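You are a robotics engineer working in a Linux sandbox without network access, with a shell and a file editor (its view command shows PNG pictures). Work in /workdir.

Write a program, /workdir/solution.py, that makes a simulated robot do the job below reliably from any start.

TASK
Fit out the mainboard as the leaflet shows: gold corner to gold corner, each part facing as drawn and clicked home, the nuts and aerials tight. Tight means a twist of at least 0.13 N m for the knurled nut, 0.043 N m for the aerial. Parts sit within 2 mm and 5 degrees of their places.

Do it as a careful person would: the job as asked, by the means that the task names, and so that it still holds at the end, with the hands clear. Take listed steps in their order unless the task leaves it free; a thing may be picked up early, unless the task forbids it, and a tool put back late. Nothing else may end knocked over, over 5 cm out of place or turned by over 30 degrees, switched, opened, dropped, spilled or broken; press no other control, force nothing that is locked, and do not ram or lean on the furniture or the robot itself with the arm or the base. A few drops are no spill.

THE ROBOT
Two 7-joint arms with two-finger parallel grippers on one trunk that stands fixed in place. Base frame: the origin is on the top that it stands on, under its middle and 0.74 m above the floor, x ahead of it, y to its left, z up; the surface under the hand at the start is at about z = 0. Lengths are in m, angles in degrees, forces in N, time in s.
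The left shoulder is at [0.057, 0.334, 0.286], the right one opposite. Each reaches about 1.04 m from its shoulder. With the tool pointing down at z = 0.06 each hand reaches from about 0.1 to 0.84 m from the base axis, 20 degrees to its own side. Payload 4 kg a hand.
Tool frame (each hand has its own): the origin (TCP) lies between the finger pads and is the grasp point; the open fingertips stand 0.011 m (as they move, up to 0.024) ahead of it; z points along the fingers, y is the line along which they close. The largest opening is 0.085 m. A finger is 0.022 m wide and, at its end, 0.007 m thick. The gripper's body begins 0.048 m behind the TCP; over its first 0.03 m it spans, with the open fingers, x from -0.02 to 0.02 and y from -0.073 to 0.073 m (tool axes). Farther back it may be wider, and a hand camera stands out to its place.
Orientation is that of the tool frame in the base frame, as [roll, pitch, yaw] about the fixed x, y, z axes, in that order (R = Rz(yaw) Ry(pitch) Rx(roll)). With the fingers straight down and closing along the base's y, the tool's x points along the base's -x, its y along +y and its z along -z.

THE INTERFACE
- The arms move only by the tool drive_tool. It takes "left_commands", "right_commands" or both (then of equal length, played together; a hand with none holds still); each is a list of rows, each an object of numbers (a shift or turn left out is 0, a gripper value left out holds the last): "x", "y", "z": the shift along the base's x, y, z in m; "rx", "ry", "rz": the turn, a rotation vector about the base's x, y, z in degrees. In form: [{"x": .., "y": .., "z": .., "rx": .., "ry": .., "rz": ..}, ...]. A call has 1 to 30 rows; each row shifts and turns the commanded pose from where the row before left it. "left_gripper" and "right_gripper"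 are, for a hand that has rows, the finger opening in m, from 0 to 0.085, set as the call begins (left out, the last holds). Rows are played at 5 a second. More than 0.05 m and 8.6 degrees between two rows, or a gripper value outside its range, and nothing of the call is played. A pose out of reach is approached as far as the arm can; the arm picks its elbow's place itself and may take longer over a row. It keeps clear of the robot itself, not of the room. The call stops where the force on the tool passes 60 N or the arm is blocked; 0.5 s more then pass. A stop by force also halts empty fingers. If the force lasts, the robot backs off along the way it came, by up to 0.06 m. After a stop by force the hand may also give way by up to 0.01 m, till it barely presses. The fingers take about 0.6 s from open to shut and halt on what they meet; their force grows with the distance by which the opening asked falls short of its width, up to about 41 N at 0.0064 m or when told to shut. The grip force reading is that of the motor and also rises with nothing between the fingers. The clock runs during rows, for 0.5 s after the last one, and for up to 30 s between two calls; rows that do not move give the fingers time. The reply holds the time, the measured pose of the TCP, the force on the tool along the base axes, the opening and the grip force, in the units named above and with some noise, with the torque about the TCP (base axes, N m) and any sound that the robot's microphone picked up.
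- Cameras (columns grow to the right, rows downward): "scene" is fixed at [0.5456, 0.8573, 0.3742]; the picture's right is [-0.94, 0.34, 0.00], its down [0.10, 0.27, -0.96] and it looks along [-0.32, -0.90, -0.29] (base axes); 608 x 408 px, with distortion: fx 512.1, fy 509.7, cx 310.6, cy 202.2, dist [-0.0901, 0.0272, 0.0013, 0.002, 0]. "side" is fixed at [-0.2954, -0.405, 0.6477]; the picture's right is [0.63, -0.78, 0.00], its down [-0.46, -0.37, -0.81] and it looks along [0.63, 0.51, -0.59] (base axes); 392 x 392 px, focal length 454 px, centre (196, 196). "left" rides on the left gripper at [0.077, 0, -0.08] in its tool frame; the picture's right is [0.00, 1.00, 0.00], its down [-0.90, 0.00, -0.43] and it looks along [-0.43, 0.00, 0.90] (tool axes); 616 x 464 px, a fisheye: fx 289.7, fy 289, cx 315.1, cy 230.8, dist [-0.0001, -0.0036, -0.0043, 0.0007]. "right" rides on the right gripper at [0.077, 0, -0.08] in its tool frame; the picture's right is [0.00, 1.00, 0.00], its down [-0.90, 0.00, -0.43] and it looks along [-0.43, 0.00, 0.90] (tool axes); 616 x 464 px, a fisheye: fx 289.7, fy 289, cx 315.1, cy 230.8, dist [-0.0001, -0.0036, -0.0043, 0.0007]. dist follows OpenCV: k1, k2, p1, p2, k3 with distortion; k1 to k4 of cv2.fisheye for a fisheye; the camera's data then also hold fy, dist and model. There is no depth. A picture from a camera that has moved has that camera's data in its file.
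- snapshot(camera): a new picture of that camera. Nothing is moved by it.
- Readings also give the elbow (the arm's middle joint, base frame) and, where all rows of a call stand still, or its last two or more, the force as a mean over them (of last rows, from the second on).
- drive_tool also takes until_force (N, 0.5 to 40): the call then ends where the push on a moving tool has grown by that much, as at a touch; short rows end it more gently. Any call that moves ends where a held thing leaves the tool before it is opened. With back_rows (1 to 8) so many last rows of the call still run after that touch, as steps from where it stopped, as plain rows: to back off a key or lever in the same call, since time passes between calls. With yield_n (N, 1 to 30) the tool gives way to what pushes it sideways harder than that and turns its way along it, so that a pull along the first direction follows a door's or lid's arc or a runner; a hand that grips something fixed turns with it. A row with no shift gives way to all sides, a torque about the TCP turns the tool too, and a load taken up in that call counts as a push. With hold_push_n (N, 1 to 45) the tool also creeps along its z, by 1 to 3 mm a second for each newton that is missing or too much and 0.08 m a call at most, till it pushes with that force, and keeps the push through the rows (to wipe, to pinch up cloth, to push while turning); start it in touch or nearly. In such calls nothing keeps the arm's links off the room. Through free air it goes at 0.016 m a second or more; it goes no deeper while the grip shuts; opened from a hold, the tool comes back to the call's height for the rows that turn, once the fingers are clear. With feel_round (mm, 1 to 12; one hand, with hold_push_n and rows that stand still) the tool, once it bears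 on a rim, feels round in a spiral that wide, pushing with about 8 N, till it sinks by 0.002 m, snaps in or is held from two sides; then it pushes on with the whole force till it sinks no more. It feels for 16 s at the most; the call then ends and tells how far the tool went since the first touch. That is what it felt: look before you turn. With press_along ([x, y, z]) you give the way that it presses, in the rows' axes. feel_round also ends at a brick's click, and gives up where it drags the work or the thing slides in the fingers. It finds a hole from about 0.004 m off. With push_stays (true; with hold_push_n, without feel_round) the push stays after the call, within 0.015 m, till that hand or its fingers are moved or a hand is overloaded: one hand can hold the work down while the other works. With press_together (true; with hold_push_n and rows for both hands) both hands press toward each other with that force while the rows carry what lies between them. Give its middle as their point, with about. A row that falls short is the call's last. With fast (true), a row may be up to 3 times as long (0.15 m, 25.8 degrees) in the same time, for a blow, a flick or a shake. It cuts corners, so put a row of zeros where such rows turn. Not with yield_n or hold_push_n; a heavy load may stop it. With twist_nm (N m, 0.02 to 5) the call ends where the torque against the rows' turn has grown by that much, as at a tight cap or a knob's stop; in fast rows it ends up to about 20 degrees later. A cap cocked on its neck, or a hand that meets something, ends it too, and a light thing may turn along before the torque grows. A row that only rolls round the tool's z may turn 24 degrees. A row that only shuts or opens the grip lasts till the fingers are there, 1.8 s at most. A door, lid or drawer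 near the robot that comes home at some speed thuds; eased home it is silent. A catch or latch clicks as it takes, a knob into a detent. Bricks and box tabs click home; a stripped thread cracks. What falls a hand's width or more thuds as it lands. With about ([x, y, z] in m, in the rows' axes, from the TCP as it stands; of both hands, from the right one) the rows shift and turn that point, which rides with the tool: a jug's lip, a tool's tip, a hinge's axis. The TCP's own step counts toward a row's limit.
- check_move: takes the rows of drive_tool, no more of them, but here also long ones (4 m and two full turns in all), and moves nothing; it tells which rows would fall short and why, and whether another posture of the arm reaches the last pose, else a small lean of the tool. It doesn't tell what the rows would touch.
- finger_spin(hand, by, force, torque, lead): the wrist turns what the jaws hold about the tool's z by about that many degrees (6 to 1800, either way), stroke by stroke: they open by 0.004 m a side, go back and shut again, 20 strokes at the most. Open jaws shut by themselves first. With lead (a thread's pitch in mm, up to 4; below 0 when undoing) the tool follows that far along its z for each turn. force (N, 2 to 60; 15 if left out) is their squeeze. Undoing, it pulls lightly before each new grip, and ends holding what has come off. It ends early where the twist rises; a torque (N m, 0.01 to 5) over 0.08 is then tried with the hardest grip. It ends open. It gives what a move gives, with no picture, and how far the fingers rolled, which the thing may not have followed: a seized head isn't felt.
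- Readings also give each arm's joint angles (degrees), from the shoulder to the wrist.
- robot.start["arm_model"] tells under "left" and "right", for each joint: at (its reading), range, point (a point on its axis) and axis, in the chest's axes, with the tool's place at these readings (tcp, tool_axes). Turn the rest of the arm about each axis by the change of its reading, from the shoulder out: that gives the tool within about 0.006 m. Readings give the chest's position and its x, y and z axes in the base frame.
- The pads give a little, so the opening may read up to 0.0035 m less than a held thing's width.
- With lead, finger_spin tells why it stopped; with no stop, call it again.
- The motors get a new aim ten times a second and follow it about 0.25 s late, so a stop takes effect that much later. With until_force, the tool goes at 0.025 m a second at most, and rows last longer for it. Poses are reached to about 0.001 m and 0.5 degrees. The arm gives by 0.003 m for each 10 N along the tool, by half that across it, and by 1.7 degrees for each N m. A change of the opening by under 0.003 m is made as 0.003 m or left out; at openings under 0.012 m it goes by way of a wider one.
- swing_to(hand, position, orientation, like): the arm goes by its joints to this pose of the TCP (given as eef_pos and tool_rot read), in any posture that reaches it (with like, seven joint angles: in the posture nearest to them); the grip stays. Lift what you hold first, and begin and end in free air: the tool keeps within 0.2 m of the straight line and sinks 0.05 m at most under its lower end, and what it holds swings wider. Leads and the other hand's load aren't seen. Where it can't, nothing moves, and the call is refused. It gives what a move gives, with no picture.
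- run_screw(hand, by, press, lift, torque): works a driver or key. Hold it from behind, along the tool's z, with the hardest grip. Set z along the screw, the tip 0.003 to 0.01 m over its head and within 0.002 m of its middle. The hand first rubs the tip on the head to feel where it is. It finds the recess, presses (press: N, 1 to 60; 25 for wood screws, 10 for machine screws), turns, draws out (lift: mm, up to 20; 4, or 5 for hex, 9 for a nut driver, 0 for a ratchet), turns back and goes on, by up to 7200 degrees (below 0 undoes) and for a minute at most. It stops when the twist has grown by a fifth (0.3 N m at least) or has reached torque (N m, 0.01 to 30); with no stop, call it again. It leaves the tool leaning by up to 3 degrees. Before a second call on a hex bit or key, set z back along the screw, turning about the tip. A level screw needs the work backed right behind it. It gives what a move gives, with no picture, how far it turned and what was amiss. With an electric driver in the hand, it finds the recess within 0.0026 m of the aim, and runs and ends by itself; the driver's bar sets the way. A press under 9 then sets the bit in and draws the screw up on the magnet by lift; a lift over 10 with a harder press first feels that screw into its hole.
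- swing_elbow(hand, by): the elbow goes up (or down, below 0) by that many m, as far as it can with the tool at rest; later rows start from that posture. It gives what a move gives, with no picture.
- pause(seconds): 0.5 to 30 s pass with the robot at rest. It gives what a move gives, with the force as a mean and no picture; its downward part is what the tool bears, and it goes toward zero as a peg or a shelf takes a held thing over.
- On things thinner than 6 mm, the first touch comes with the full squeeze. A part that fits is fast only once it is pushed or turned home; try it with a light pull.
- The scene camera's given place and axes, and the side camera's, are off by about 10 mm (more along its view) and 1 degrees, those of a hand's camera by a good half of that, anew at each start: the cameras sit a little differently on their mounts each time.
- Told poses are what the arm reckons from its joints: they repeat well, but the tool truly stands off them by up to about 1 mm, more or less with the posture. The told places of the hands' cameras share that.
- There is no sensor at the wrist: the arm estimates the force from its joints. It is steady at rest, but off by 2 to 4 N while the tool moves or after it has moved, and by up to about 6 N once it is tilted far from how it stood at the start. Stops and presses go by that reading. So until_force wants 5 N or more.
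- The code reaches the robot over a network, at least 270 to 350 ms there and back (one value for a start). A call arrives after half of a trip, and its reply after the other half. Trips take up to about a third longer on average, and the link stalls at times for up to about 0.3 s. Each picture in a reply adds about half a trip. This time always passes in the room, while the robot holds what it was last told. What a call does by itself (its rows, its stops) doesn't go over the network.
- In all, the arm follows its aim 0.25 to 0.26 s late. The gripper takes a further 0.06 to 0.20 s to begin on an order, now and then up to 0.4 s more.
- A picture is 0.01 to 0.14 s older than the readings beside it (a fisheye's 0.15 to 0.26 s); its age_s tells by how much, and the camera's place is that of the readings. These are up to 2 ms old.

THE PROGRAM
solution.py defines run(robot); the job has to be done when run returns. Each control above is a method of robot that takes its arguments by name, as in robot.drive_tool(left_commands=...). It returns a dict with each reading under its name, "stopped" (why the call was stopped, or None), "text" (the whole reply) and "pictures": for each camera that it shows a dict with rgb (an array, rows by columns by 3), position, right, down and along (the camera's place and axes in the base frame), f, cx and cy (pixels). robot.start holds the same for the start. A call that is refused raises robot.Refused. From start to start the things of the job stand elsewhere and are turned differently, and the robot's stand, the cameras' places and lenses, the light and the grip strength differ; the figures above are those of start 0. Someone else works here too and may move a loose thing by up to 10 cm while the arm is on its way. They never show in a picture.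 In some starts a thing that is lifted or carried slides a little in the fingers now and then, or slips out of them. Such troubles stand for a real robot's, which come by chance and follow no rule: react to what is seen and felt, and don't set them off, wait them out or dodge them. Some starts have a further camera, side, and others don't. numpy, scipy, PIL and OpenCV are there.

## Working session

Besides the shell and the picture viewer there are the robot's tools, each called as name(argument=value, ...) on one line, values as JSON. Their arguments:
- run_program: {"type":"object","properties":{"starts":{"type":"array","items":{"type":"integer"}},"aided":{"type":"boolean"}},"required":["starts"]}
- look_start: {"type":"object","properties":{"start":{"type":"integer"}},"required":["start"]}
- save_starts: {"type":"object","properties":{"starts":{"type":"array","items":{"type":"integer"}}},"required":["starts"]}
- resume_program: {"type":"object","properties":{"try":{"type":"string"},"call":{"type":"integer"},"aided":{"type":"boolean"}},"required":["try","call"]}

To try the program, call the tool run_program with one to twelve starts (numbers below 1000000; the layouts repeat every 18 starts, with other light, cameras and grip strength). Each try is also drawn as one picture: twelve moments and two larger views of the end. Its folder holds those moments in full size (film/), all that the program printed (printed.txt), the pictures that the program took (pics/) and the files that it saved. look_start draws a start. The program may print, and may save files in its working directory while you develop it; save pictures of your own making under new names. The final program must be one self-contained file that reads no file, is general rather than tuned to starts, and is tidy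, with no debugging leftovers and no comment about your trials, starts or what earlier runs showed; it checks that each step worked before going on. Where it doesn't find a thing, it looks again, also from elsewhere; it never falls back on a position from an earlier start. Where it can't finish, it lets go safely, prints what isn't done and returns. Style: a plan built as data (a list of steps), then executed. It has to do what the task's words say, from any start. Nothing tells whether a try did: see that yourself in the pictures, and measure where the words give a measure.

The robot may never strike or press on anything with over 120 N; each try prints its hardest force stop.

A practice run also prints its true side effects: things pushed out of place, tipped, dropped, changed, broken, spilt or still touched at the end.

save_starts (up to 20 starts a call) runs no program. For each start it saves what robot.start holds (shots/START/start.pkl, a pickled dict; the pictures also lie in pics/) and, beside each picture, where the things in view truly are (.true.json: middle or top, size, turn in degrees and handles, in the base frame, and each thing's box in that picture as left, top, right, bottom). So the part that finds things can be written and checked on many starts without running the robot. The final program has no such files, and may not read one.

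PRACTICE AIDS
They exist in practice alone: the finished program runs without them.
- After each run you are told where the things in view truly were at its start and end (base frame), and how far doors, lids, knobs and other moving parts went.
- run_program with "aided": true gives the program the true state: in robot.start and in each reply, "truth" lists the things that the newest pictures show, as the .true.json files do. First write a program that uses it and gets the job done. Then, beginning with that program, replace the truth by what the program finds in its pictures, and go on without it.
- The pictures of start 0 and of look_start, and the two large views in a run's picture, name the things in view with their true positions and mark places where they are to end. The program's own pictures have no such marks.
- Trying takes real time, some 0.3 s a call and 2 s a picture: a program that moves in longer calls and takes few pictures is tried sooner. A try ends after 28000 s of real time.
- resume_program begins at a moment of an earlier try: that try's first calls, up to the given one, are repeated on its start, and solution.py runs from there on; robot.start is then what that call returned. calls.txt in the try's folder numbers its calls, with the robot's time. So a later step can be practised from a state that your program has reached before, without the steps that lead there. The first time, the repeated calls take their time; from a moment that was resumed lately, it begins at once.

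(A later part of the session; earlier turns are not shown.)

```bash
cd /workdir && cat src/70_bench.py
```

```text
# ---------------------------------------------------------------- what is known of the work place

TRUNK = Body(Shape([rod((0, 0), 55, (0, 75), "black"), box((-115, 80), span(0, 60), (75, 100), "black"),
                    rod((-15, 0), 32, (100, 260), "black")], 8), np.eye(4))
TABLE_MIDDLE, TABLE_RADIUS = np.array([0.3, 0.05]), 0.55
OUTLOOKS = ((0.43, 0.36, 180), (0.26, 0.25, 155), (0.45, 0.08, 120), (0.24, 0.50, 190))
CELL, CORNER, CELLS = 0.008, np.array([-0.2, -0.8]), (130, 200)
SPOTS = np.indices(CELLS).reshape(2, -1).T * CELL + CORNER
ROOM = 8 * MM
WORTH_A_LOOK, PLAUSIBLE, CONVINCING = 0.27, 0.36, 0.48
STILL_THERE = 0.33


@dataclass(eq=False)
class Part:
    """One part of the job: lying about (pose), fitted (seat, in the board's frame), in a hand, or lost near a point."""
    kind: Kind
    pose: np.ndarray = None
    seat: np.ndarray = None
    holder: Body = None
    lost_near: np.ndarray = None

    @property
    def body(self):
        return Body(self.kind.shape, self.pose)


def levelled(body):
    """A body's pose without the slight tilt that a fit leaves in it."""
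    shape, pose = body
    axis = pose[:3, np.abs(pose[2, :3]).argmax()]
    tilt = np.cross(axis * np.sign(axis[2]), [0, 0, 1])
    if np.linalg.norm(tilt) > np.radians(4.5):
        return pose
    return shift(*middle_of(body)) @ twist_pose(np.r_[0, 0, 0, tilt]) @ shift(*-middle_of(body)) @ pose


def cell_of(points):
    return tuple(np.clip(np.rint((points[:, :2] - CORNER) / CELL).astype(int), 0, np.subtract(CELLS, 1)).T)


def footprint(bodies):
    """The cells of the table that the bodies stand over, with a margin."""
    cells = np.zeros(CELLS, np.uint8)
    for shape, pose in bodies:
        cells[cell_of(apply(pose, shape.cloud))] = 1
    return cv2.dilate(cells, np.ones((5, 5), np.uint8)) > 0


def clearance(hand, body):
    """How near a body comes to a gripper, if nearer than ROOM; below zero where they overlap."""
    points = apply(inv(hand.pose) @ body.pose, body.shape.cloud)
    near = (np.abs(points - hand.shape.middle) < hand.shape.size / 2 + ROOM).all(1)
    return hand.shape.depths(points[near]).min(initial=ROOM) if near.any() else ROOM


def tightness(gap):
    return np.inf if gap < -2 * MM else 1.5 * (1 - min(gap, ROOM) / ROOM) ** 2 + 3 * max(0.0, 1 - gap / MM)


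class Bench:
    """The board, the parts and whatever else stands on the table, as the hands' cameras have shown them."""

    def __init__(self, rig, parts):
        self.rig, self.parts = rig, parts
        self.board = None
        self.overview, self.recent = [], []
        self.heights = np.zeros(CELLS)

    def bodies(self, but=None):
        """The board, then the robot's trunk, the holders and the parts."""
        parts = [part for part in self.parts if part is not but]
        return [Body(BOARD, self.board), TRUNK, *(part.holder for part in parts if part.holder),
                *(Body(part.kind.shape, self.board @ part.seat) for part in parts if part.seat is not None),
                *(part.body for part in parts if part.pose is not None)]

    def around(self, part):
        """All bodies but the part's own."""
        return self.bodies(but=part) + [part.holder] * bool(part.holder)

    def chart(self):
        """Map how high unknown things may reach: up to where some picture shows the bare wood behind."""
        levels = np.array([0.003, 0.012, 0.025, 0.04, 0.06, 0.09, 0.13, 0.18, 0.27])
        free = np.zeros((len(levels), len(SPOTS)), bool)
        for view in self.overview:
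            bare = cv2.erode((view.clear & (view.maps[WOOD] > 90)).astype(np.uint8), np.ones((3, 3), np.uint8)) > 0
            free |= [bare[view.index(view.pixels(np.c_[SPOTS, np.full(len(SPOTS), level)]))] for level in levels]
        free[-1] = True
        self.heights = np.where(footprint(self.bodies()), 0, (levels - levels[0])[free.argmax(0)].reshape(CELLS))

    def crowding(self, hand, bodies):
        """A cost for a gripper's nearness to the table, to the bodies and to what the map leaves in doubt."""
        points = apply(hand.pose, hand.shape.cloud[::7])
        cost = 12 * np.clip((self.heights[cell_of(points)] - points[:, 2]) / 0.01 + 0.3, 0, 1).mean()
        cost += tightness(2 * apply(hand.pose, hand.shape.corners)[:, 2].min())
        for body in bodies:
            if np.linalg.norm((middle_of(body) - hand.pose[:3, 3])[:2]) < body.shape.radius + 0.16 and cost < np.inf:
                cost += tightness(clearance(hand, body))
        return cost

    def free_spots(self, radius):
        """Places with this much bare table around them, and how much room there is."""
        taken = footprint(self.bodies()) | (self.heights > 0.01)
        room = cv2.distanceTransform((~taken).astype(np.uint8), cv2.DIST_L2, 5).ravel() * CELL
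        coarse = (np.indices(CELLS).reshape(2, -1) % 4 == 0).all(0)
        return SPOTS[coarse & (room > radius)], room[coarse & (room > radius)]

    # ---- taking views

    def look_from(self, hand, poses):
        views = []
        for pose in poses:
            if self.rig.get_ready(hand, [pose]):
                self.rig.travel(hand, pose)
                views.append(self.rig.look(hand))
        return views

    def look_round(self, hand, height):
        """Views of this hand's half of the table."""
        side = self.rig.chains[hand].side
        self.rig.clear_way(hand)
        self.rig.grip(hand, 0.085)
        return self.look_from(hand, [shift(x, side * y, height) @ turn("z", side * yaw) @ DOWN for x, y, yaw in OUTLOOKS])

    def circle_board(self, hand):
        """Views of the board from all sides, with the hand at different slants."""
        chain, middle, poses = self.rig.chains[hand], apply(self.board, BOARD.middle), []
        heading = np.degrees(np.arctan2(*(chain.points[1] - middle)[1::-1]))
        for yaw, pitch, roll in ((-80, 0, 0), (-25, -20, 0), (25, 0, 20), (80, 0, 0)):
            slant = turn("z", heading + yaw) @ DOWN @ turn("y", pitch) @ turn("x", roll * chain.side)
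            poses.append(shift(*middle - apply(slant @ NOMINAL_MOUNT, 0.27 * unit([0, -0.2, 1]))) @ slant)
        return self.look_from(hand, poses)

    def look_at(self, point, count, rise=0.095):
        """Views of a point from different sides, with the hand that high over it or, where it must be, higher."""
        poses = np.array([shift(*point[:2], point[2] + rise + more) @ turn("z", yaw) @ DOWN @ shift(x=aside)
                          for yaw in range(0, 360, 30) for more in (0, 0.04, 0.09) for aside in (0.015, 0.06)])
        bodies = self.bodies()
        costs = np.array([4 * self.crowding(gripper(raised(pose, -0.015), 0.085), bodies) for pose in poses])
        costs += 15 * np.linalg.norm(poses[:, :3, 3] - point, axis=1)
        costs, views = np.array([costs + self.rig.chains[hand].postures(poses)[1] for hand in HANDS]), []
        for _ in range(count + 8):
            idle = [[0.4 * (hand != self.rig.busy)] for hand in HANDS]
            side, best = np.unravel_index((costs + idle).argmin(), costs.shape)
            if len(views) == count or costs[side, best] == np.inf:
                break
            costs[side, best] = np.inf
            self.rig.clear_way(HANDS[side])
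            if self.rig.width(HANDS[side]) < 0.08:
                self.rig.grip(HANDS[side], 0.085)
            for view in self.look_from(HANDS[side], [poses[best]]):
                views.append(view)
                costs += 3 * np.clip(0.3 + poses[:, :3, 0] @ view.tool[:3, 0], 0, None)
        if not views:
            raise Trouble("no hand can look there")
        return views

    # ---- the board

    def find_board(self, views, centre, radius):
        sightings = search([lying(BOARD, UPRIGHT)], views, centre, radius, play=(5, 1))
        if not sightings:
            raise Trouble("the board is not in sight")
        self.board = sightings[0].fit.pose

    def survey(self, height):
        """Look the table over with both hands, find the board and calibrate the cameras on it."""
        overview = []
        for hand in HANDS:
            views = self.look_round(hand, height)
            self.find_board(views, TABLE_MIDDLE, 0.45)
            views += self.circle_board(hand)
            fit = calibrate(self.rig.eyes[hand], views, self.board)
            if fit.score < 0.4:
                raise Trouble("the board is not in sight")
            self.board = fit.pose
            overview += views
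        self.overview, self.recent = overview, []
        self.chart()

    def follow_board(self, views, held=()):
        """Correct the board's pose by new views; False if it is no longer there."""
        fit = refine(Body(BOARD, self.board), views, (2, 2, 1, 0.15, 0.15, 0.6), [*self.bodies()[1:], *held], (6, 4, 2))
        trace("board", f"v{views[0].number} s{fit.score:.2f}", pose_twist(inv(self.board) @ fit.pose) * np.repeat([1000, 57.3], 3))
        if fit.score > STILL_THERE:
            self.board = fit.pose
        return fit.score > STILL_THERE

    def check_board(self):
        views = self.look_at(apply(self.board, BOARD.middle), 2, 0.2)
        if not self.follow_board(views):
            self.find_board(views, self.board[:3, 3], 0.15)
            self.follow_board(views)

    # ---- the parts

    def pick_out(self, part, rests, views, centre, radius, play=(0, 0)):
        """Search views for a part, look at the likeliest sightings from close by, and take the best if it is good."""
        guesses, others, looks = search(rests, views, centre, radius, self.bodies(but=part), play), self.bodies(but=part), []
        points = [apply(guess.fit.pose, part.kind.shape.middle) for guess in guesses]
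        odds = [guess.rank - 0.5 * max(0.0, np.linalg.norm(point - self.board[:3, 3]) - 0.33) for guess, point in zip(guesses, points)]
        for k in np.argsort(odds)[::-1]:
            best = max((sighting.rank for sighting, _ in looks), default=0)
            if best > CONVINCING or len(looks) == 4 or guesses[k].rank < max(WORTH_A_LOOK, 0.8 * best):
                break
            if all(np.linalg.norm(apply(sighting.fit.pose, part.kind.shape.middle) - points[k]) > 0.02 for sighting, _ in looks):
                close = self.look_at(points[k], 2)
                sightings = search(rests, close, points[k], 0.025, others, play)
                trace("find", part.kind, guesses[k], sightings, close)
                looks += [(sighting, close) for sighting in sightings[:1]]
        looks = [look for look in looks if look[0].rank > PLAUSIBLE]
        if looks:
            self.adopt(part, *max(looks, key=lambda look: look[0].rank))
        return bool(looks)

    def adopt(self, part, sighting, views):
        shape, pose = part.kind.shape, sighting.fit.pose
        if sighting.rest.holder:
            part.holder = Body(sighting.rest.holder, levelled(Body(shape, pose)))
        settled, tilted = (refine(Body(shape, pose), views, slack, self.around(part), reaches=(4, 3, 2))
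                           for slack in ((1, 1, 0.5, 0.5, 0.5, 1), (2, 2, 3, 6, 6, 3)))
        is_tilted = tilted.score > 1.03 * settled.score and apart(tilted.pose, settled.pose)[1] > 6
        part.pose, part.lost_near = tilted.pose if is_tilted else levelled(Body(shape, settled.pose)), None
        self.heights[footprint([part.body, *[part.holder] * bool(part.holder)])] = 0
        self.recent = views + self.recent[:6]

    def find(self, part):
        """Find a part in the overview, first next to the kind that it is stored beside."""
        kind = part.kind
        beside = [other.holder for other in self.parts if other.kind.name == kind.beside and other.holder]
        places = [(middle_of(holder), 0.16) for holder in beside[:1]] + [(TABLE_MIDDLE, TABLE_RADIUS)]
        return any(self.pick_out(part, kind.rests, self.overview + self.recent, *place) for place in places)

    def find_again(self, part, seat):
        """Find a lost part, however it lies now: in new views of where it was lost, then of the whole table."""
        shape, point = part.kind.shape, part.lost_near
        on_table = [lying(shape, rotation) for rotation in TUMBLED]
        if point is not None:
            views = self.look_at(np.r_[point[:2], 0.02], 3, 0.19)
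            for stand in [self.board @ seat] + ([part.holder.pose] if part.holder else []):
                if np.linalg.norm((stand[:3, 3] - point)[:2]) < 0.1:
                    if self.pick_out(part, [lying(shape, UPRIGHT, stand[2, 3] + 3 * MM)], views, stand[:3, 3], 0.03, (5, 9)):
                        return True
            if self.pick_out(part, on_table, views, point, 0.16, (3, 3)):
                return True
            if self.pick_out(part, [lying(shape, rotation, 0.02) for rotation in TUMBLED], views, point, 0.12, (10, 15)):
                return True
        self.overview = [view for hand in HANDS for view in self.look_round(hand, CHANCE.uniform(0.21, 0.3))]
        self.recent = []
        return self.find(part) or self.pick_out(part, on_table, self.overview, TABLE_MIDDLE, TABLE_RADIUS, (3, 3))

    def follow_part(self, part, view):
        """Correct a lying part's pose by one more view; False if it is no longer there."""
        fit = refine(part.body, [view], (2, 2, 0.6, 0.4, 0.4, 2), self.around(part), reaches=(6, 4, 2))
        trace("fit", "hover", part.kind, fit, view)
        if fit.score > STILL_THERE:
            part.pose = levelled(Body(part.kind.shape, fit.pose))
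        return fit.score > STILL_THERE

    def shows_seated(self, part, views):
        """Whether the views show a part on its seat."""
        body = Body(part.kind.shape, self.board @ part.seat)
        fit = refine(body, views, (0.7, 0.7, 3, 2, 2, 1), self.around(part), (5, 3))
        trace("fit", f"home {pose_twist(inv(body.pose) @ fit.pose) * np.repeat([1000, 57.3], 3)}", part.kind, fit, views[0])
        distance, angle = apart(body.pose, fit.pose)
        return fit.score > STILL_THERE and distance < 2.5 * MM and angle < 5
```

```bash
cd /workdir && cat src/80_plan.py src/45_kinds.py
```

```text
# ---------------------------------------------------------------- choosing hands and grips

Pick = namedtuple("Pick", "cost part way aim then")
Meeting = namedtuple("Meeting", "cost way spin")
MEETING_PLACE = np.array([0.38, 0.0, 0.25])
HANDOVER_COST, DETOUR_COST = 5.0, 12.0
TO_TAKE, TO_LET_GO = (16 * MM, 10 * MM, 6 * MM), (10 * MM, 6 * MM)


class Way(namedtuple("Way", "cost hand place grip opening")):
    """A hand with a grip on a part at a place, and how wide it can open there."""

    @property
    def pose(self):
        return self.place @ self.grip.pose


def by_cost(options):
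    return sorted((option for option in options if option.cost < np.inf), key=lambda option: option.cost)


def site_grips(part):
    """Grips from above on a part as it lies, as deep as what it lies on allows; each with the part's pose."""
    floor = apply(part.pose, part.kind.shape.corners)[:, 2].min()
    for site, place in itertools.product(part.kind.sites, part.kind.alike(part.pose)):
        closing, down = np.eye(3)[site.axis], -place[2, :3]
        if abs(closing @ down) > 0.4:
            continue
        height = (apply(place, site.point * MM)[2] - floor) / MM
        down = unit(down - closing * (closing @ down))
        for lean, sign in itertools.product(np.radians([0, -15, 15, -30, 30, -45, 45, -60, 60]), (1, -1)):
            approach = np.cos(lean) * down + np.sin(lean) * np.cross(closing, down)
            depth = min(9.0, (height - 2.2 - 11 * abs(np.sin(lean))) / np.cos(lean))
            if depth > -3.5 and approach[2] > -0.6:
                cost = 3 * abs(lean) + max(0.0, -depth / 3)
                yield place, grip_at(site.point + depth * approach, sign * closing, approach, site.width, cost)


def meeting_places(giver, taker, side):
    """Poses of a part at the meeting place that turn two tool axes (in its frame) each toward its own arm."""
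    across = -side * unit(giver - taker)
    other = unit(np.cross(across, np.eye(3)[np.abs(across).argmin()]))
    frame = pose_of(np.zeros(3), np.array([np.cross(across, other), across, other]))
    return np.array([shift(*MEETING_PLACE) @ turn("z", yaw) @ turn("y", roll) @ frame
                     for yaw in (0, -25, 25) for roll in range(0, 360, 20)])


class Planner:
    """Rates the ways to take, pass and fit a part by the arms' ease and the room that the grippers have."""

    def __init__(self, bench):
        self.bench, self.chains = bench, bench.rig.chains

    def ways(self, hand, options, bodies, spares):
        """The options (a part's pose and a grip) that a hand can carry out from above, best first."""
        options = [(place, grip) for place, grip in options if (place @ grip.pose)[2, 2] < -0.45]
        if not options:
            return []
        ways, strains = [], self.chains[hand].postures([place @ grip.pose for place, grip in options])[1]
        for (place, grip), strain in zip(options, strains):
            for opening in {min(grip.width + spare, 0.085) for spare in spares if strain < np.inf}:
                crowding = self.bench.crowding(gripper(place @ grip.pose, opening), bodies)
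                ways.append(Way(grip.cost + strain + crowding + 50 * (spares[0] + grip.width - opening), hand, place, grip, opening))
        best = {}
        for way in by_cost(ways):
            best.setdefault((way.grip, way.place.tobytes()), way)
        return list(best.values())

    def seatings(self, hand, part, seat, grips):
        places = part.kind.alike(self.bench.board @ seat)
        return self.ways(hand, itertools.product(places, grips), self.bench.around(part), TO_LET_GO)

    def fitting_grips(self, hand, part, seat):
        """The grips with which a hand can fit a part, each with its best seating."""
        return {way.grip: way for way in reversed(self.seatings(hand, part, seat, part.kind.grips))}

    def set_downs(self, hand, part, grip):
        """The ways to put a held part back in its holder or else on the bare table, where both hands get at it."""
        shape, bodies = part.kind.shape, self.bench.around(part)
        ways = self.ways(hand, [(place, grip) for place in part.kind.alike(part.holder.pose)], bodies, TO_LET_GO) if part.holder else []
        spots, room = self.bench.free_spots(shape.radius + 0.02)
        if ways or not len(spots):
            return ways
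        overhead = [shift(*spot, 0.04) @ turn("z", 180) @ DOWN for spot in spots]
        costs = sum(np.minimum(chain.postures(overhead)[1], 6) for chain in self.chains.values()) - 40 * np.minimum(room, 0.09)
        rest = min((pose for rotation in TUMBLED for pose in part.kind.alike(lying(shape, rotation).pose)),
                   key=lambda pose: (pose @ grip.pose)[2, 2] + 10 * apply(pose, shape.middle)[2])
        rest = shift(*-apply(rest, shape.middle)[:2]) @ rest
        places = [shift(*spot) @ turn("z", yaw) @ rest for spot in spots[np.argsort(costs)[:3]] for yaw in range(0, 360, 45)]
        return self.ways(hand, [(place, grip) for place in places], bodies, TO_LET_GO)

    def meetings(self, hand, kind, grip, fitting):
        """The ways in which the other hand can take a part that this one holds, with one of the fitting grips."""
        options = []
        for (taking, seating), spin in itertools.product(fitting.items(), kind.turns):
            giver = gripper(turn("z", -spin) @ grip.pose, grip.width + TO_LET_GO[0])
            if giver.pose[:3, 2] @ taking.pose[:3, 2] < 0.4:
                taker = gripper(taking.pose, min(taking.width + 12 * MM, 0.085))
                lenses = np.linalg.norm(((giver.pose - taker.pose) @ NOMINAL_MOUNT)[:3, 3])
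                options.append(Meeting(seating.cost + tightness(clearance(taker, giver)) - 2 * lenses, taking, spin))
        meetings = []
        for cost, taking, spin in by_cost(options)[:4]:
            giving = turn("z", -spin) @ grip.pose
            places = meeting_places(giving[:3, 2], taking.pose[:3, 2], self.chains[hand].side)
            strains = sum(self.chains[arm].postures(places @ pose)[1] + 3 * np.clip((places @ pose)[:, 2, 2] + 0.4, 0, None)
                          for arm, pose in ((hand, giving), (OTHER[hand], taking.pose)))
            opening = min(taking.width + 12 * MM, 0.085)
            meetings += [Meeting(cost + strain, Way(cost, OTHER[hand], place, taking, opening), spin)
                         for place, strain in zip(places, strains)]
        return by_cost(meetings)

    def picks(self, part, seat):
        """The ways to pick a part up: to fit it with that grip, to pass it on, or first to move it to a better place."""
        fitting = {hand: self.fitting_grips(hand, part, seat) for hand in HANDS}
        bodies, places = self.bench.bodies(), part.kind.alike(part.pose)
        takes = by_cost(way for hand in HANDS for way in self.ways(hand, itertools.product(places, part.kind.grips), bodies, TO_TAKE))
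        picks = by_cost(Pick(way.cost + fitting[way.hand][way.grip].cost, part, way, "fit", fitting[way.hand][way.grip])
                        for way in takes if way.grip in fitting[way.hand])
        if picks and picks[0].cost < 2 * HANDOVER_COST:
            return picks
        aside = by_cost(way for hand in HANDS for way in self.ways(hand, site_grips(part), bodies, TO_TAKE))
        for way in aside[:10]:
            for meeting in self.meetings(way.hand, part.kind, way.grip, fitting[OTHER[way.hand]])[:1]:
                picks.append(Pick(way.cost + meeting.cost + HANDOVER_COST, part, way, "pass", None))
        if not part.holder and min((pick.cost for pick in picks), default=np.inf) > DETOUR_COST:
            for way in by_cost(takes + aside)[:3]:
                for down in self.set_downs(way.hand, part, way.grip)[:1]:
                    picks.append(Pick(way.cost + down.cost + DETOUR_COST, part, way, "move", down))
        return by_cost(picks)


# ---------------------------------------------------------------- how each kind of part is handled

Site = namedtuple("Site", "axis width point")
Rest = namedtuple("Rest", "shape pose holder")


@dataclass(eq=False)
class Grip:
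    """The tool's pose in a part's frame, the width between the pads there, and how much to avoid it."""
    pose: np.ndarray
    width: float
    cost: float = 0.0


def grip_at(tip, closing, approach, width, cost=0.0):
    """A grip in a part's frame whose fingertips, shut to the width, stand at tip (all in mm)."""
    position = (np.array(tip, float) - np.multiply(approach, finger_reach(width))) * MM
    return Grip(pose_of(position, np.c_[np.cross(closing, approach), closing, approach]), width * MM, cost)


def from_above(axis, width, height, leans=(0,), offsets=(0,), cost=0.0):
    """Grips from a part's top, with which it can be fitted, closing along its x (0) or y (1) axis."""
    closing, sideways, up = np.eye(3)[[axis, 1 - axis, 2]]
    return [grip_at(offset * sideways + (height + 5 * abs(np.sin(lean))) * up, sign * closing,
                    -np.cos(lean) * up - np.sin(lean) * sideways, width, cost + abs(offset) / 12 + 3 * abs(lean))
            for sign in (1, -1) for offset in offsets for lean in np.radians(leans)]


def sites(axis, width, *points):
    """Places between two faces by which a part can be picked up however it lies."""
    return [Site(axis, width, np.array(point, float)) for point in points]


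def lying(shape, rotation, floor=0.0):
    return Rest(shape, shift(z=floor - apply(rotation, shape.corners)[:, 2].min()) @ rotation, None)


def racked(shape, height, holder):
    """A part that stands upright at a height (mm) with a holder round its foot."""
    return Rest(Shape([*shape.solids, holder], shape.spacing), shift_mm(z=height), Shape([holder], 4))


UPRIGHT, ON_ITS_SIDE = np.eye(4), turn("y", 90)
TUMBLED = (UPRIGHT, ON_ITS_SIDE, turn("y", -90), turn("x", 90), turn("x", -90), turn("x", 180))
ANY_TURN, LEANS = tuple(range(0, 360, 30)), (0, -14, 14, -27, 27)


@dataclass(eq=False)
class Kind:
    """A kind of part; heights are in mm above its seat."""
    name: str
    shape: Shape
    grips: list
    sites: list
    rim: float
    rests: list
    turns: tuple = (0,)
    shut: float = 0.0
    beside: str = ""

    def alike(self, pose):
        """The poses that cannot be told from this one."""
        return [pose @ turn("z", angle) for angle in self.turns]


KINDS = {kind.name: kind for kind in (
    Kind("processor", PROCESSOR, from_above(1, 35, 2.4), sites(0, 40, (0, 0, 1)), rim=2.5,
         rests=[racked(PROCESSOR, 18, box(span(0, 36), span(0, 36), (-12, 0), "black"))], shut=32),
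    Kind("heat sink", HEAT_SINK, from_above(0, 54, 13, LEANS) + from_above(1, 54, 13, LEANS),
         sites(0, 54, (0, 0, 16)) + sites(1, 54, (0, 0, 19)), rim=11, rests=[lying(HEAT_SINK, UPRIGHT)], turns=(0, 180)),
    Kind("knurled nut", NUT, from_above(1, 20, 17.5), sites(1, 13, (0, 0, 3)), rim=9,
         rests=[lying(NUT, ON_ITS_SIDE)], turns=ANY_TURN),
    Kind("fan", FAN, from_above(0, 50, 3, LEANS[:3]), sites(1, 50, (0, 0, 7)) + sites(0, 50, (0, 0, 7)), rim=6,
         rests=[lying(FAN, UPRIGHT)], turns=(0, 90, 180, 270)),
    Kind("memory module", MEMORY, from_above(0, 7.2, 16, (*LEANS, -38, 38), (0, -12, 12)),
         sites(0, 7.2, (0, -35, 22), (0, 35, 22)) + sites(2, 34, (0, -33, 17), (0, 33, 17)), rim=5,
         rests=[racked(MEMORY, 6, box(span(0, 14), span(0, 138), (0, 12), "grey"))]),
    Kind("power module", POWER_MODULE, from_above(0, 9, 19, LEANS, (0, -12, 12)),
         sites(1, 51, (0, 0, 8), (0, 0, 14)) + sites(2, 38, (0, -15, 19), (0, 0, 19), (0, 15, 19)), rim=10,
         rests=[lying(POWER_MODULE, ON_ITS_SIDE), racked(POWER_MODULE, 6, box(span(0, 17), span(0, 58), (0, 8), "grey"))]),
    Kind("graphics card", CARD, from_above(1, 14.5, 42, LEANS),
         sites(1, 14.5, (-32, 0, 37), (32, 0, 37)) + sites(2, 64, (-30, 3, 32), (24, 3, 32)), rim=7,
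         rests=[racked(CARD, 6, box((-55, 45), (0, 13), (0, 9.5), "any", sharp=False))]),
    Kind("boot stick", STICK, from_above(0, 17, 25, LEANS[:3]) + from_above(1, 8, 25, LEANS[:3], cost=0.3),
         sites(0, 17, (0, 0, 11)) + sites(1, 8, (0, 0, 11)), rim=6,
         rests=[racked(STICK, 6, box(span(0, 24), span(0, 15), (0, 15), "grey"))], beside="memory module"),
    Kind("drive", DRIVE, from_above(0, 7, 72, LEANS), sites(1, 70, (0, 0, 42)) + sites(0, 7, (0, -20, 42), (0, 20, 42)), rim=16,
         rests=[racked(DRIVE, 6, box(span(0, 14), span(0, 77), (0, 17), "grey"))], beside="memory module"),
    Kind("aerial", AERIAL, from_above(1, 12, 46), sites(1, 12, (0, 0, 24)), rim=8,
         rests=[lying(AERIAL, UPRIGHT, 6 * MM)], turns=ANY_TURN),
)}
```

```bash
cd /workdir && cat src/10_geom.py src/30_shape.py src/40_things.py
```

```text
import copy
import itertools
from collections import namedtuple
from contextlib import suppress
from dataclasses import dataclass
from functools import cached_property, lru_cache, partial

import cv2
import numpy as np
from scipy.ndimage import gaussian_filter1d
from scipy.optimize import least_squares
from scipy.spatial.transform import Rotation

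MM = 0.001
HANDS = ("left", "right")
OTHER = {"left": "right", "right": "left"}


class Trouble(Exception):
    """A step went wrong in a way that a fresh attempt may put right."""


# ---------------------------------------------------------------- poses (4 x 4, metres)

def shift(x=0.0, y=0.0, z=0.0):
    pose = np.eye(4)
    pose[:3, 3] = x, y, z
    return pose


def shift_mm(x=0.0, y=0.0, z=0.0):
    return shift(x * MM, y * MM, z * MM)


def turn(axis, degrees):
    pose = np.eye(4)
    i, j = {"x": (1, 2), "y": (2, 0), "z": (0, 1)}[axis]
    c, s = np.cos(np.radians(degrees)), np.sin(np.radians(degrees))
    pose[i, i], pose[i, j], pose[j, i], pose[j, j] = c, -s, s, c
    return pose


def pose_of(position, rotation):
    pose = np.eye(4)
    pose[:3, :3], pose[:3, 3] = rotation, position
    return pose


def inv(pose):
    return pose_of(-pose[:3, :3].T @ pose[:3, 3], pose[:3, :3].T)


def apply(pose, points):
    return np.asarray(points, float) @ pose[:3, :3].T + pose[:3, 3]


def twist_pose(twist):
    """The pose that a shift (m) and a rotation vector (rad) make."""
    return pose_of(twist[:3], cv2.Rodrigues(np.array(twist[3:6], float))[0])


def pose_twist(pose):
    return np.r_[pose[:3, 3], Rotation.from_matrix(pose[:3, :3]).as_rotvec()]


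def apart(a, b):
    """Distance (m) and angle (degrees) between two poses."""
    twist = pose_twist(inv(a) @ b)
    return np.linalg.norm(twist[:3]), np.degrees(np.linalg.norm(twist[3:]))


def yaw_of(pose):
    return np.degrees(np.arctan2(pose[1, 0], pose[0, 0]))


def unit(vectors):
    vectors = np.asarray(vectors, float)
    return vectors / (np.linalg.norm(vectors, axis=-1, keepdims=True) + 1e-12)


def raised(pose, height):
    return shift(z=height) @ pose


def tool_pose(reply, hand):
    rotation = Rotation.from_euler("xyz", reply[hand + "_tool_rot"], degrees=True)
    return pose_of(reply[hand + "_eef_pos"], rotation.as_matrix())


DOWN = turn("y", 180)



# ---------------------------------------------------------------- shapes made of convex prisms

# A colour is one or two bands. A band runs between two chromas (red over green, green over blue;
# logarithms, with the table's wood at zero) and has a width, a range of lightness (a logarithm, the
# wood again at zero) and a weight.
NEUTRAL = np.float32([-0.15, -0.23])
PLAIN = (-0.19, -0.29, -0.11, -0.18, 0.05)
BLUES = [(-0.32, -0.62, -1.00, -0.95, 0.13, -2.0, 0.2, 1), (-0.18, -0.48, -0.50, -0.65, 0.09, -3.0, -0.3, 0.9)]
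COLOURS = {
    "wood": [(-0.02, -0.03, 0.10, 0.12, 0.05, -1.2, 0.6, 1)],
    "grey": [(*PLAIN, -1.4, 0.1, 1), (-0.11, -0.18, 0.00, -0.03, 0.05, -1.8, -0.8, 0.7)],
    "black": [(*PLAIN, -3.0, -0.5, 1), (-0.20, -0.28, 0.05, 0.05, 0.08, -3.0, -1.1, 1)],
    "white": [(*PLAIN, -0.4, 1.0, 1), (-0.11, -0.18, -0.03, -0.06, 0.05, -0.8, -0.2, 0.5)],
    "metal": [(*PLAIN, -1.3, 1.0, 1), (-0.11, -0.18, 0.00, -0.02, 0.04, -1.2, -0.4, 0.6)],
    "shiny": [(*PLAIN, -1.3, 1.0, 1), (-0.02, -0.03, 0.06, 0.10, 0.05, -0.9, -0.35, 1)],
    "mirror": [(*PLAIN, -1.2, 1.0, 1), (-0.11, -0.20, 0.12, -0.12, 0.06, -1.2, -0.3, 1)],
    "dull": [(-0.12, -0.28, 0.04, 0.04, 0.08, -3.0, -0.2, 1)],
    "any": [(-0.30, -0.45, 0.05, 0.05, 0.40, -3.0, 1.0, 0.75)],
    "green": [(-0.33, -0.10, -1.10, 0.08, 0.10, -2.0, 0.2, 1)],
    "teal": [(-0.30, -0.15, -1.00, -0.10, 0.10, -2.0, 0.1, 1)],
    "blue": BLUES,
    "navy": BLUES,
    "red": [(0.30, -0.22, 1.10, -0.05, 0.11, -2.0, 0.3, 1)],
    "orange": [(0.26, 0.16, 0.66, 0.76, 0.10, -1.5, 0.4, 1)],
    "gold": [(-0.02, 0.28, 0.25, 1.20, 0.09, -1.3, 0.5, 1)],
}
COLOUR_TABLE = np.float32([(bands[0], bands[-1]) for bands in COLOURS.values()])
WOOD, SHINY = (list(COLOURS).index(name) for name in ("wood", "shiny"))

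SPREAD = np.arange(1, 65) * 0.618034 % 1
DIRECTIONS = np.array([(np.cos(2.39996 * k) * np.sqrt(1 - z * z), np.sin(2.39996 * k) * np.sqrt(1 - z * z), z)
                       for k, z in enumerate(np.linspace(-0.996, 0.996, 260))])

Prism = namedtuple("Prism", "outline low high colour axis sharp")
Edges = namedtuple("Edges", "points tangents first second colours")
Skin = namedtuple("Skin", "points normals colours")
Body = namedtuple("Body", "shape pose")


def prism(outline, extent, colour, axis=2, sharp=True):
    """A convex outline (mm, in the two axes that follow the given one) drawn out along an axis."""
    outline = np.array(outline, float)
    (ax, ay), (bx, by) = outline[1] - outline[0], outline[2] - outline[1]
    outline = outline if ax * by > ay * bx else outline[::-1]
    return Prism(outline * MM, min(extent) * MM, max(extent) * MM, list(COLOURS).index(colour), axis, sharp)


def box(x, y, z, colour, sharp=True):
    return prism([(x[0], y[0]), (x[1], y[0]), (x[1], y[1]), (x[0], y[1])], z, colour, sharp=sharp)


def span(middle, size):
    return middle - size / 2, middle + size / 2


def rod(middle, radius, extent, colour, axis=2, sharp=True):
    angles = np.arange(16) * np.pi / 8
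    return prism(middle + 1.006 * radius * np.c_[np.cos(angles), np.sin(angles)], extent, colour, axis, sharp)


def walls(x, y, z, thickness, colour):
    return [box((x[0], x[0] + thickness), y, z, colour), box((x[1] - thickness, x[1]), y, z, colour),
            box(x, (y[0], y[0] + thickness), z, colour), box(x, (y[1] - thickness, y[1]), z, colour)]


def spaced(start, end, spacing):
    """Evenly spaced points between two ends, half a step away from each."""
    count = max(1, int(round(np.linalg.norm(np.subtract(end, start)) / spacing)))
    return start + np.multiply.outer((np.arange(count) + 0.5) / count, np.subtract(end, start))


def select(samples, rows):
    return type(samples)(*(column[rows] for column in samples))


def prism_samples(solid, spacing):
    """The corners, bounding planes, edge samples and skin samples of one prism."""
    outline, up = solid.outline, np.array([0.0, 0.0, 1.0])
    along = unit(np.roll(outline, -1, 0) - outline)
    sides = np.c_[along[:, 1], -along[:, 0], np.zeros(len(outline))]
    below, above = (np.c_[outline, np.full(len(outline), z)] for z in (solid.low, solid.high))
    normals = np.r_[sides, [-up, up]]
    offsets = np.r_[(sides * below).sum(1), -solid.low, solid.high]
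    edges, skin = [], []
    for k, side in enumerate(sides):
        after = (k + 1) % len(sides)
        lines = [(below[k], below[after], -up), (above[k], above[after], up), (below[k], above[k], sides[k - 1])]
        for start, end, other in lines:
            if solid.sharp and np.linalg.norm(end - start) > 1.05 * MM:
                edges += [(point, unit(end - start), side, other) for point in spaced(start, end, spacing)]
        for foot in spaced(below[k], below[after], spacing):
            skin += [(point, side) for point in spaced(foot, foot + up * (solid.high - solid.low), spacing)]
    for xy in itertools.product(*(spaced(low, high, spacing) for low, high in zip(outline.min(0), outline.max(0)))):
        if (sides[:, :2] @ xy < offsets[:-2]).all():
            skin += [((*xy, solid.low), -up), ((*xy, solid.high), up)]
    order = np.roll([0, 1, 2], solid.axis + 1)
    return (np.r_[below, above][:, order], np.c_[normals[:, order], offsets],
            np.array(edges).reshape(-1, 4, 3)[..., order], np.array(skin)[..., order])


class Shape:
    """A rigid thing's geometry: planes for sight lines and clearances, samples to match with pictures."""

    def __init__(self, solids, spacing):
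        corners, planes, edges, skin = zip(*(prism_samples(solid, spacing * MM) for solid in solids))
        colours = np.array([solid.colour for solid in solids])
        self.solids, self.spacing, self.blocks = solids, spacing, corners
        self.corners, self.planes = np.concatenate(corners), np.concatenate(planes)
        self.firsts = np.cumsum([0] + [len(group) for group in planes[:-1]])
        self.middle = (self.corners.min(0) + self.corners.max(0)) / 2
        self.size = np.ptp(self.corners, axis=0)
        self.radius = np.linalg.norm(self.size) / 2
        owners = np.repeat(np.arange(len(solids)), [len(group) for group in edges])
        self.edges = Edges(*np.concatenate(edges).transpose(1, 0, 2), colours[owners])
        depths = self.depths(self.edges.points)
        depths[np.arange(len(owners)), owners] = 1
        seam = (depths < 1e-5) & (colours == colours[owners][:, None])
        self.edges = select(self.edges, ~seam.any(1) & (depths.min(1) > -1e-5))
        self.skin = Skin(*np.concatenate(skin).transpose(1, 0, 2), np.repeat(colours, [len(group) for group in skin]))
        self.skin = select(self.skin, self.depths(self.skin.points + 0.1 * MM * self.skin.normals).min(1) > 0)
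        self.cloud = np.r_[self.corners, self.edges.points, self.skin.points]
        self.halo = np.clip(0.12 * np.median(self.size), 3 * MM, 12 * MM)

    @cached_property
    def sketches(self):
        """For each of the directions: some skin points in sight, then some points just outside the outline."""
        skin, edges, points, colours = self.skin, self.edges, [], []
        for sight in DIRECTIONS:
            eye = self.middle + 0.4 * sight
            inside = np.flatnonzero((skin.normals @ sight > 0.05) & (skin.colours != SHINY))
            inside = inside[~self.hides(eye, skin.points[inside] + 0.2 * MM * sight)]
            areas = skin.normals[inside] @ sight
            odds = np.cumsum(areas / np.sqrt(np.bincount(skin.colours[inside], areas)[skin.colours[inside]]))
            inside = inside[np.searchsorted(odds, SPREAD * odds[-1])]
            outward = unit(np.cross(edges.tangents, sight))
            outward *= np.sign((outward * (edges.first + edges.second)).sum(1, keepdims=True))
            around = edges.points + self.halo * outward
            outside = np.flatnonzero((edges.first @ sight > 0) != (edges.second @ sight > 0))
            outside = outside[~self.hides(eye, 2 * around[outside] - 0.5 * self.halo * outward[outside] - eye)]
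            outside = outside[(SPREAD * len(outside)).astype(int)]
            points.append([skin.points[inside], around[outside]])
            colours.append([skin.colours[inside], edges.colours[outside]])
        return np.float32(points), np.array(colours)

    def depths(self, points):
        """How far each point lies outside each prism (negative inside)."""
        return np.maximum.reduceat(points @ self.planes[:, :3].T - self.planes[:, 3], self.firsts, axis=-1)

    def hides(self, eye, points):
        """Whether the sight line from the eye to each point passes through the shape."""
        near = (self.planes[:, :3] @ eye - self.planes[:, 3] + 0.04 * MM).astype(np.float32)
        far = (points @ self.planes[:, :3].T - self.planes[:, 3] + 0.04 * MM).astype(np.float32)
        crossing = near / (near - far + np.float32(1e-12))
        enter = np.where(near > 0, np.where(far < 0, crossing, 2), 0)
        leave = np.where((near <= 0) & (far > 0), crossing, 1)
        return (np.maximum.reduceat(enter, self.firsts, axis=1) < np.minimum.reduceat(leave, self.firsts, axis=1)).any(1)


def middle_of(body):
    return apply(body.pose, body.shape.middle)


def finger_reach(opening):
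    """How far the fingertips stand ahead of the TCP at an opening (both in mm)."""
    return np.sqrt(57.5 ** 2 - (opening / 2 - 5.7) ** 2) - 33.5


@lru_cache(maxsize=None)
def gripper_shape(opening, with_camera=True):
    """The gripper in its tool frame, at an opening in whole mm."""
    gap, tip = opening / 2, finger_reach(opening)
    solids = [box((-38, 38), (-45, 45), (-200, -64), "black")]
    for side in (-1, 1):
        back = [(gap, tip - 6), (gap + 13, tip - 6), (gap + 15, tip - 36), (gap, tip - 36)]
        link = [(gap + 1, tip - 36), (gap + 16, tip - 35), (gap + 33, tip - 47), (gap + 33, tip - 58), (gap + 1, tip - 50)]
        crank = [(gap + 1, tip - 44), (gap + 33, tip - 50), (max(64, gap + 33), -58), (64, -80), (6, -80), (5, -62)]
        solids += [box((-11, 11), (side * gap, side * (gap + 7)), (tip - 37.5, tip), "black")]
        solids += [prism(cv2.convexHull(np.float32(outline) * np.float32([side, 1]))[:, 0], span(0, width), "black", 0)
                   for outline, width in ((back, 15), (link, 27), (crank, 39))]
    if with_camera:
        solids.append(box((38, 98), (-21, 21), (-112, -64), "black"))
    return Shape(solids, 6)


def gripper(pose, opening, with_camera=True):
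    return Body(gripper_shape(int(round(opening / MM)), with_camera), pose)


# ---------------------------------------------------------------- the things of the job (mm)
# The board's origin is under the middle of its stand. A part's origin is under its middle, and its
# axes are the board's once it is fitted.

BOARD = Shape([
    box(span(0, 270), span(0, 190), (0, 6.5), "grey"),
    box((-125, 78), span(0, 170), (16, 17.6), "green"),
    *walls(span(-62, 48.7), span(16, 48.7), (17.6, 24.5), 3.8, "white"),
    box(span(-62, 42), span(16, 42), (17.6, 21.8), "white", sharp=False),
    box(span(-62, 35.3), span(16, 35.3), (21.8, 22), "gold"),
    *[rod((-62, y), 3, (17.6, 42), "metal", sharp=False) for y in (-42, 74)],
    *[box(span(x, 8.3), (-56.5, 80.3), (17.6, 25), "black") for x in (0, 25)],
    *[box(span(x, 7.4), (80.3, 84.7), (17.6, 29.6), "white") for x in (0, 25)],
    *walls(span(63, 16.7), span(35, 57.8), (17.6, 30), 2.8, "white"),
    box(span(63, 12), span(35, 53), (17.6, 20), "white", sharp=False),
    box(span(63, 20), span(-32.5, 25), (17.6, 22.6), "metal"),
    box(span(-60.4, 92), span(-73, 9.8), (17.6, 27), "blue"),
    box(span(-114, 22), span(22.2, 104), (17.6, 33.6), "metal"),
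    *[rod((-114, y), 3, (33.6, 42), "gold") for y in (-12, 62)],
    box(span(110, 30), span(-55, 30), (6.5, 19.6), "grey"),
    box(span(110, 15), span(-55, 9.3), (19.6, 27.7), "metal"),
    box(span(110, 13), span(40, 77), (6.5, 26), "black"),
], 5)

PROCESSOR = Shape([
    box(span(0, 40), span(0, 40), (0, 1.6), "green"),
    box(span(0, 35), span(0, 35), (1.6, 6), "white"),
    prism([(-17, -17), (-6, -17), (-17, -6)], (6, 6.1), "gold", sharp=False),
], 2.5)

HEAT_SINK = Shape([
    box(span(0, 35), span(0, 35), (0, 3), "orange"),
    box(span(0, 18), span(0, 134), (3, 5), "metal"),
    box(span(0, 54), span(0, 54), (5, 32), "metal"),
    *[box(span(x, 3), span(y, 3), (32, 38), "metal", sharp=False) for x in (-20, 20) for y in (-20, 20)],
], 4)

NUT = Shape([
    rod((0, 0), 6.5, (0, 17), "metal"),
    rod((0, 0), 10, (17, 28), "metal"),
    *[rod((0, 0), radius, span(z, 0.1), "shiny", sharp=False) for radius, z in ((6.5, -0.05), (10, 16.95), (10, 28.05))],
], 2.5)

FAN = Shape([box(span(0, 50), span(0, 50), (0, 14), "black"), rod((0, 0), 8, (14, 14.6), "orange")], 3.5)

MEMORY = Shape([
    box(span(0, 1.6), span(0, 128), (0, 6), "gold"),
    box(span(0, 7.2), (-65.5, 50.5), (6, 34), "red"),
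    box(span(0, 7.2), (50.5, 65.5), (6, 34), "white"),
], 3.5)

POWER_MODULE = Shape([
    box(span(0, 10), span(0, 51), (0, 12), "white"),
    box(span(0, 8), span(0, 51), (12, 38), "gold"),
    *[box((-5, -4), span(y, 10), (20, 30.5), "grey") for y in (-15, 0, 15)],
], 3)

CARD = Shape([
    box(span(-7, 84), span(6.45, 1.6), (0, 9), "gold"),
    box((-67, 68), span(6.45, 1.6), (9, 64), "blue"),
    box(span(0, 105), (-7.25, 5.65), (13, 61), "blue"),
    box((-68, -67), (-7.25, 8.5), (9, 68), "any"),
    rod((37, 14.5), 19.5, (-7.5, -7.25), "dull", axis=1),
    rod((37, -14.5), 19.5, (7.25, 7.4), "navy", axis=1, sharp=False),
], 4.5)

STICK = Shape([box(span(0, 9), span(0, 4), (0, 7), "metal"), box(span(0, 17), span(0, 8), (7, 42), "orange")], 2.5)

DRIVE = Shape([
    box(span(0, 7), span(0, 70), (0, 100), "mirror"),
    box(span(0, 7), span(0, 70), (100, 100.1), "metal", sharp=False),
    box((-3.6, -3.5), span(0, 58), (30, 91.5), "teal"),
], 4.5)

AERIAL = Shape([rod((0, 0), 6, (0, 10), "gold"), rod((0, 0), 6, (10, 70), "black")], 3.5)
```

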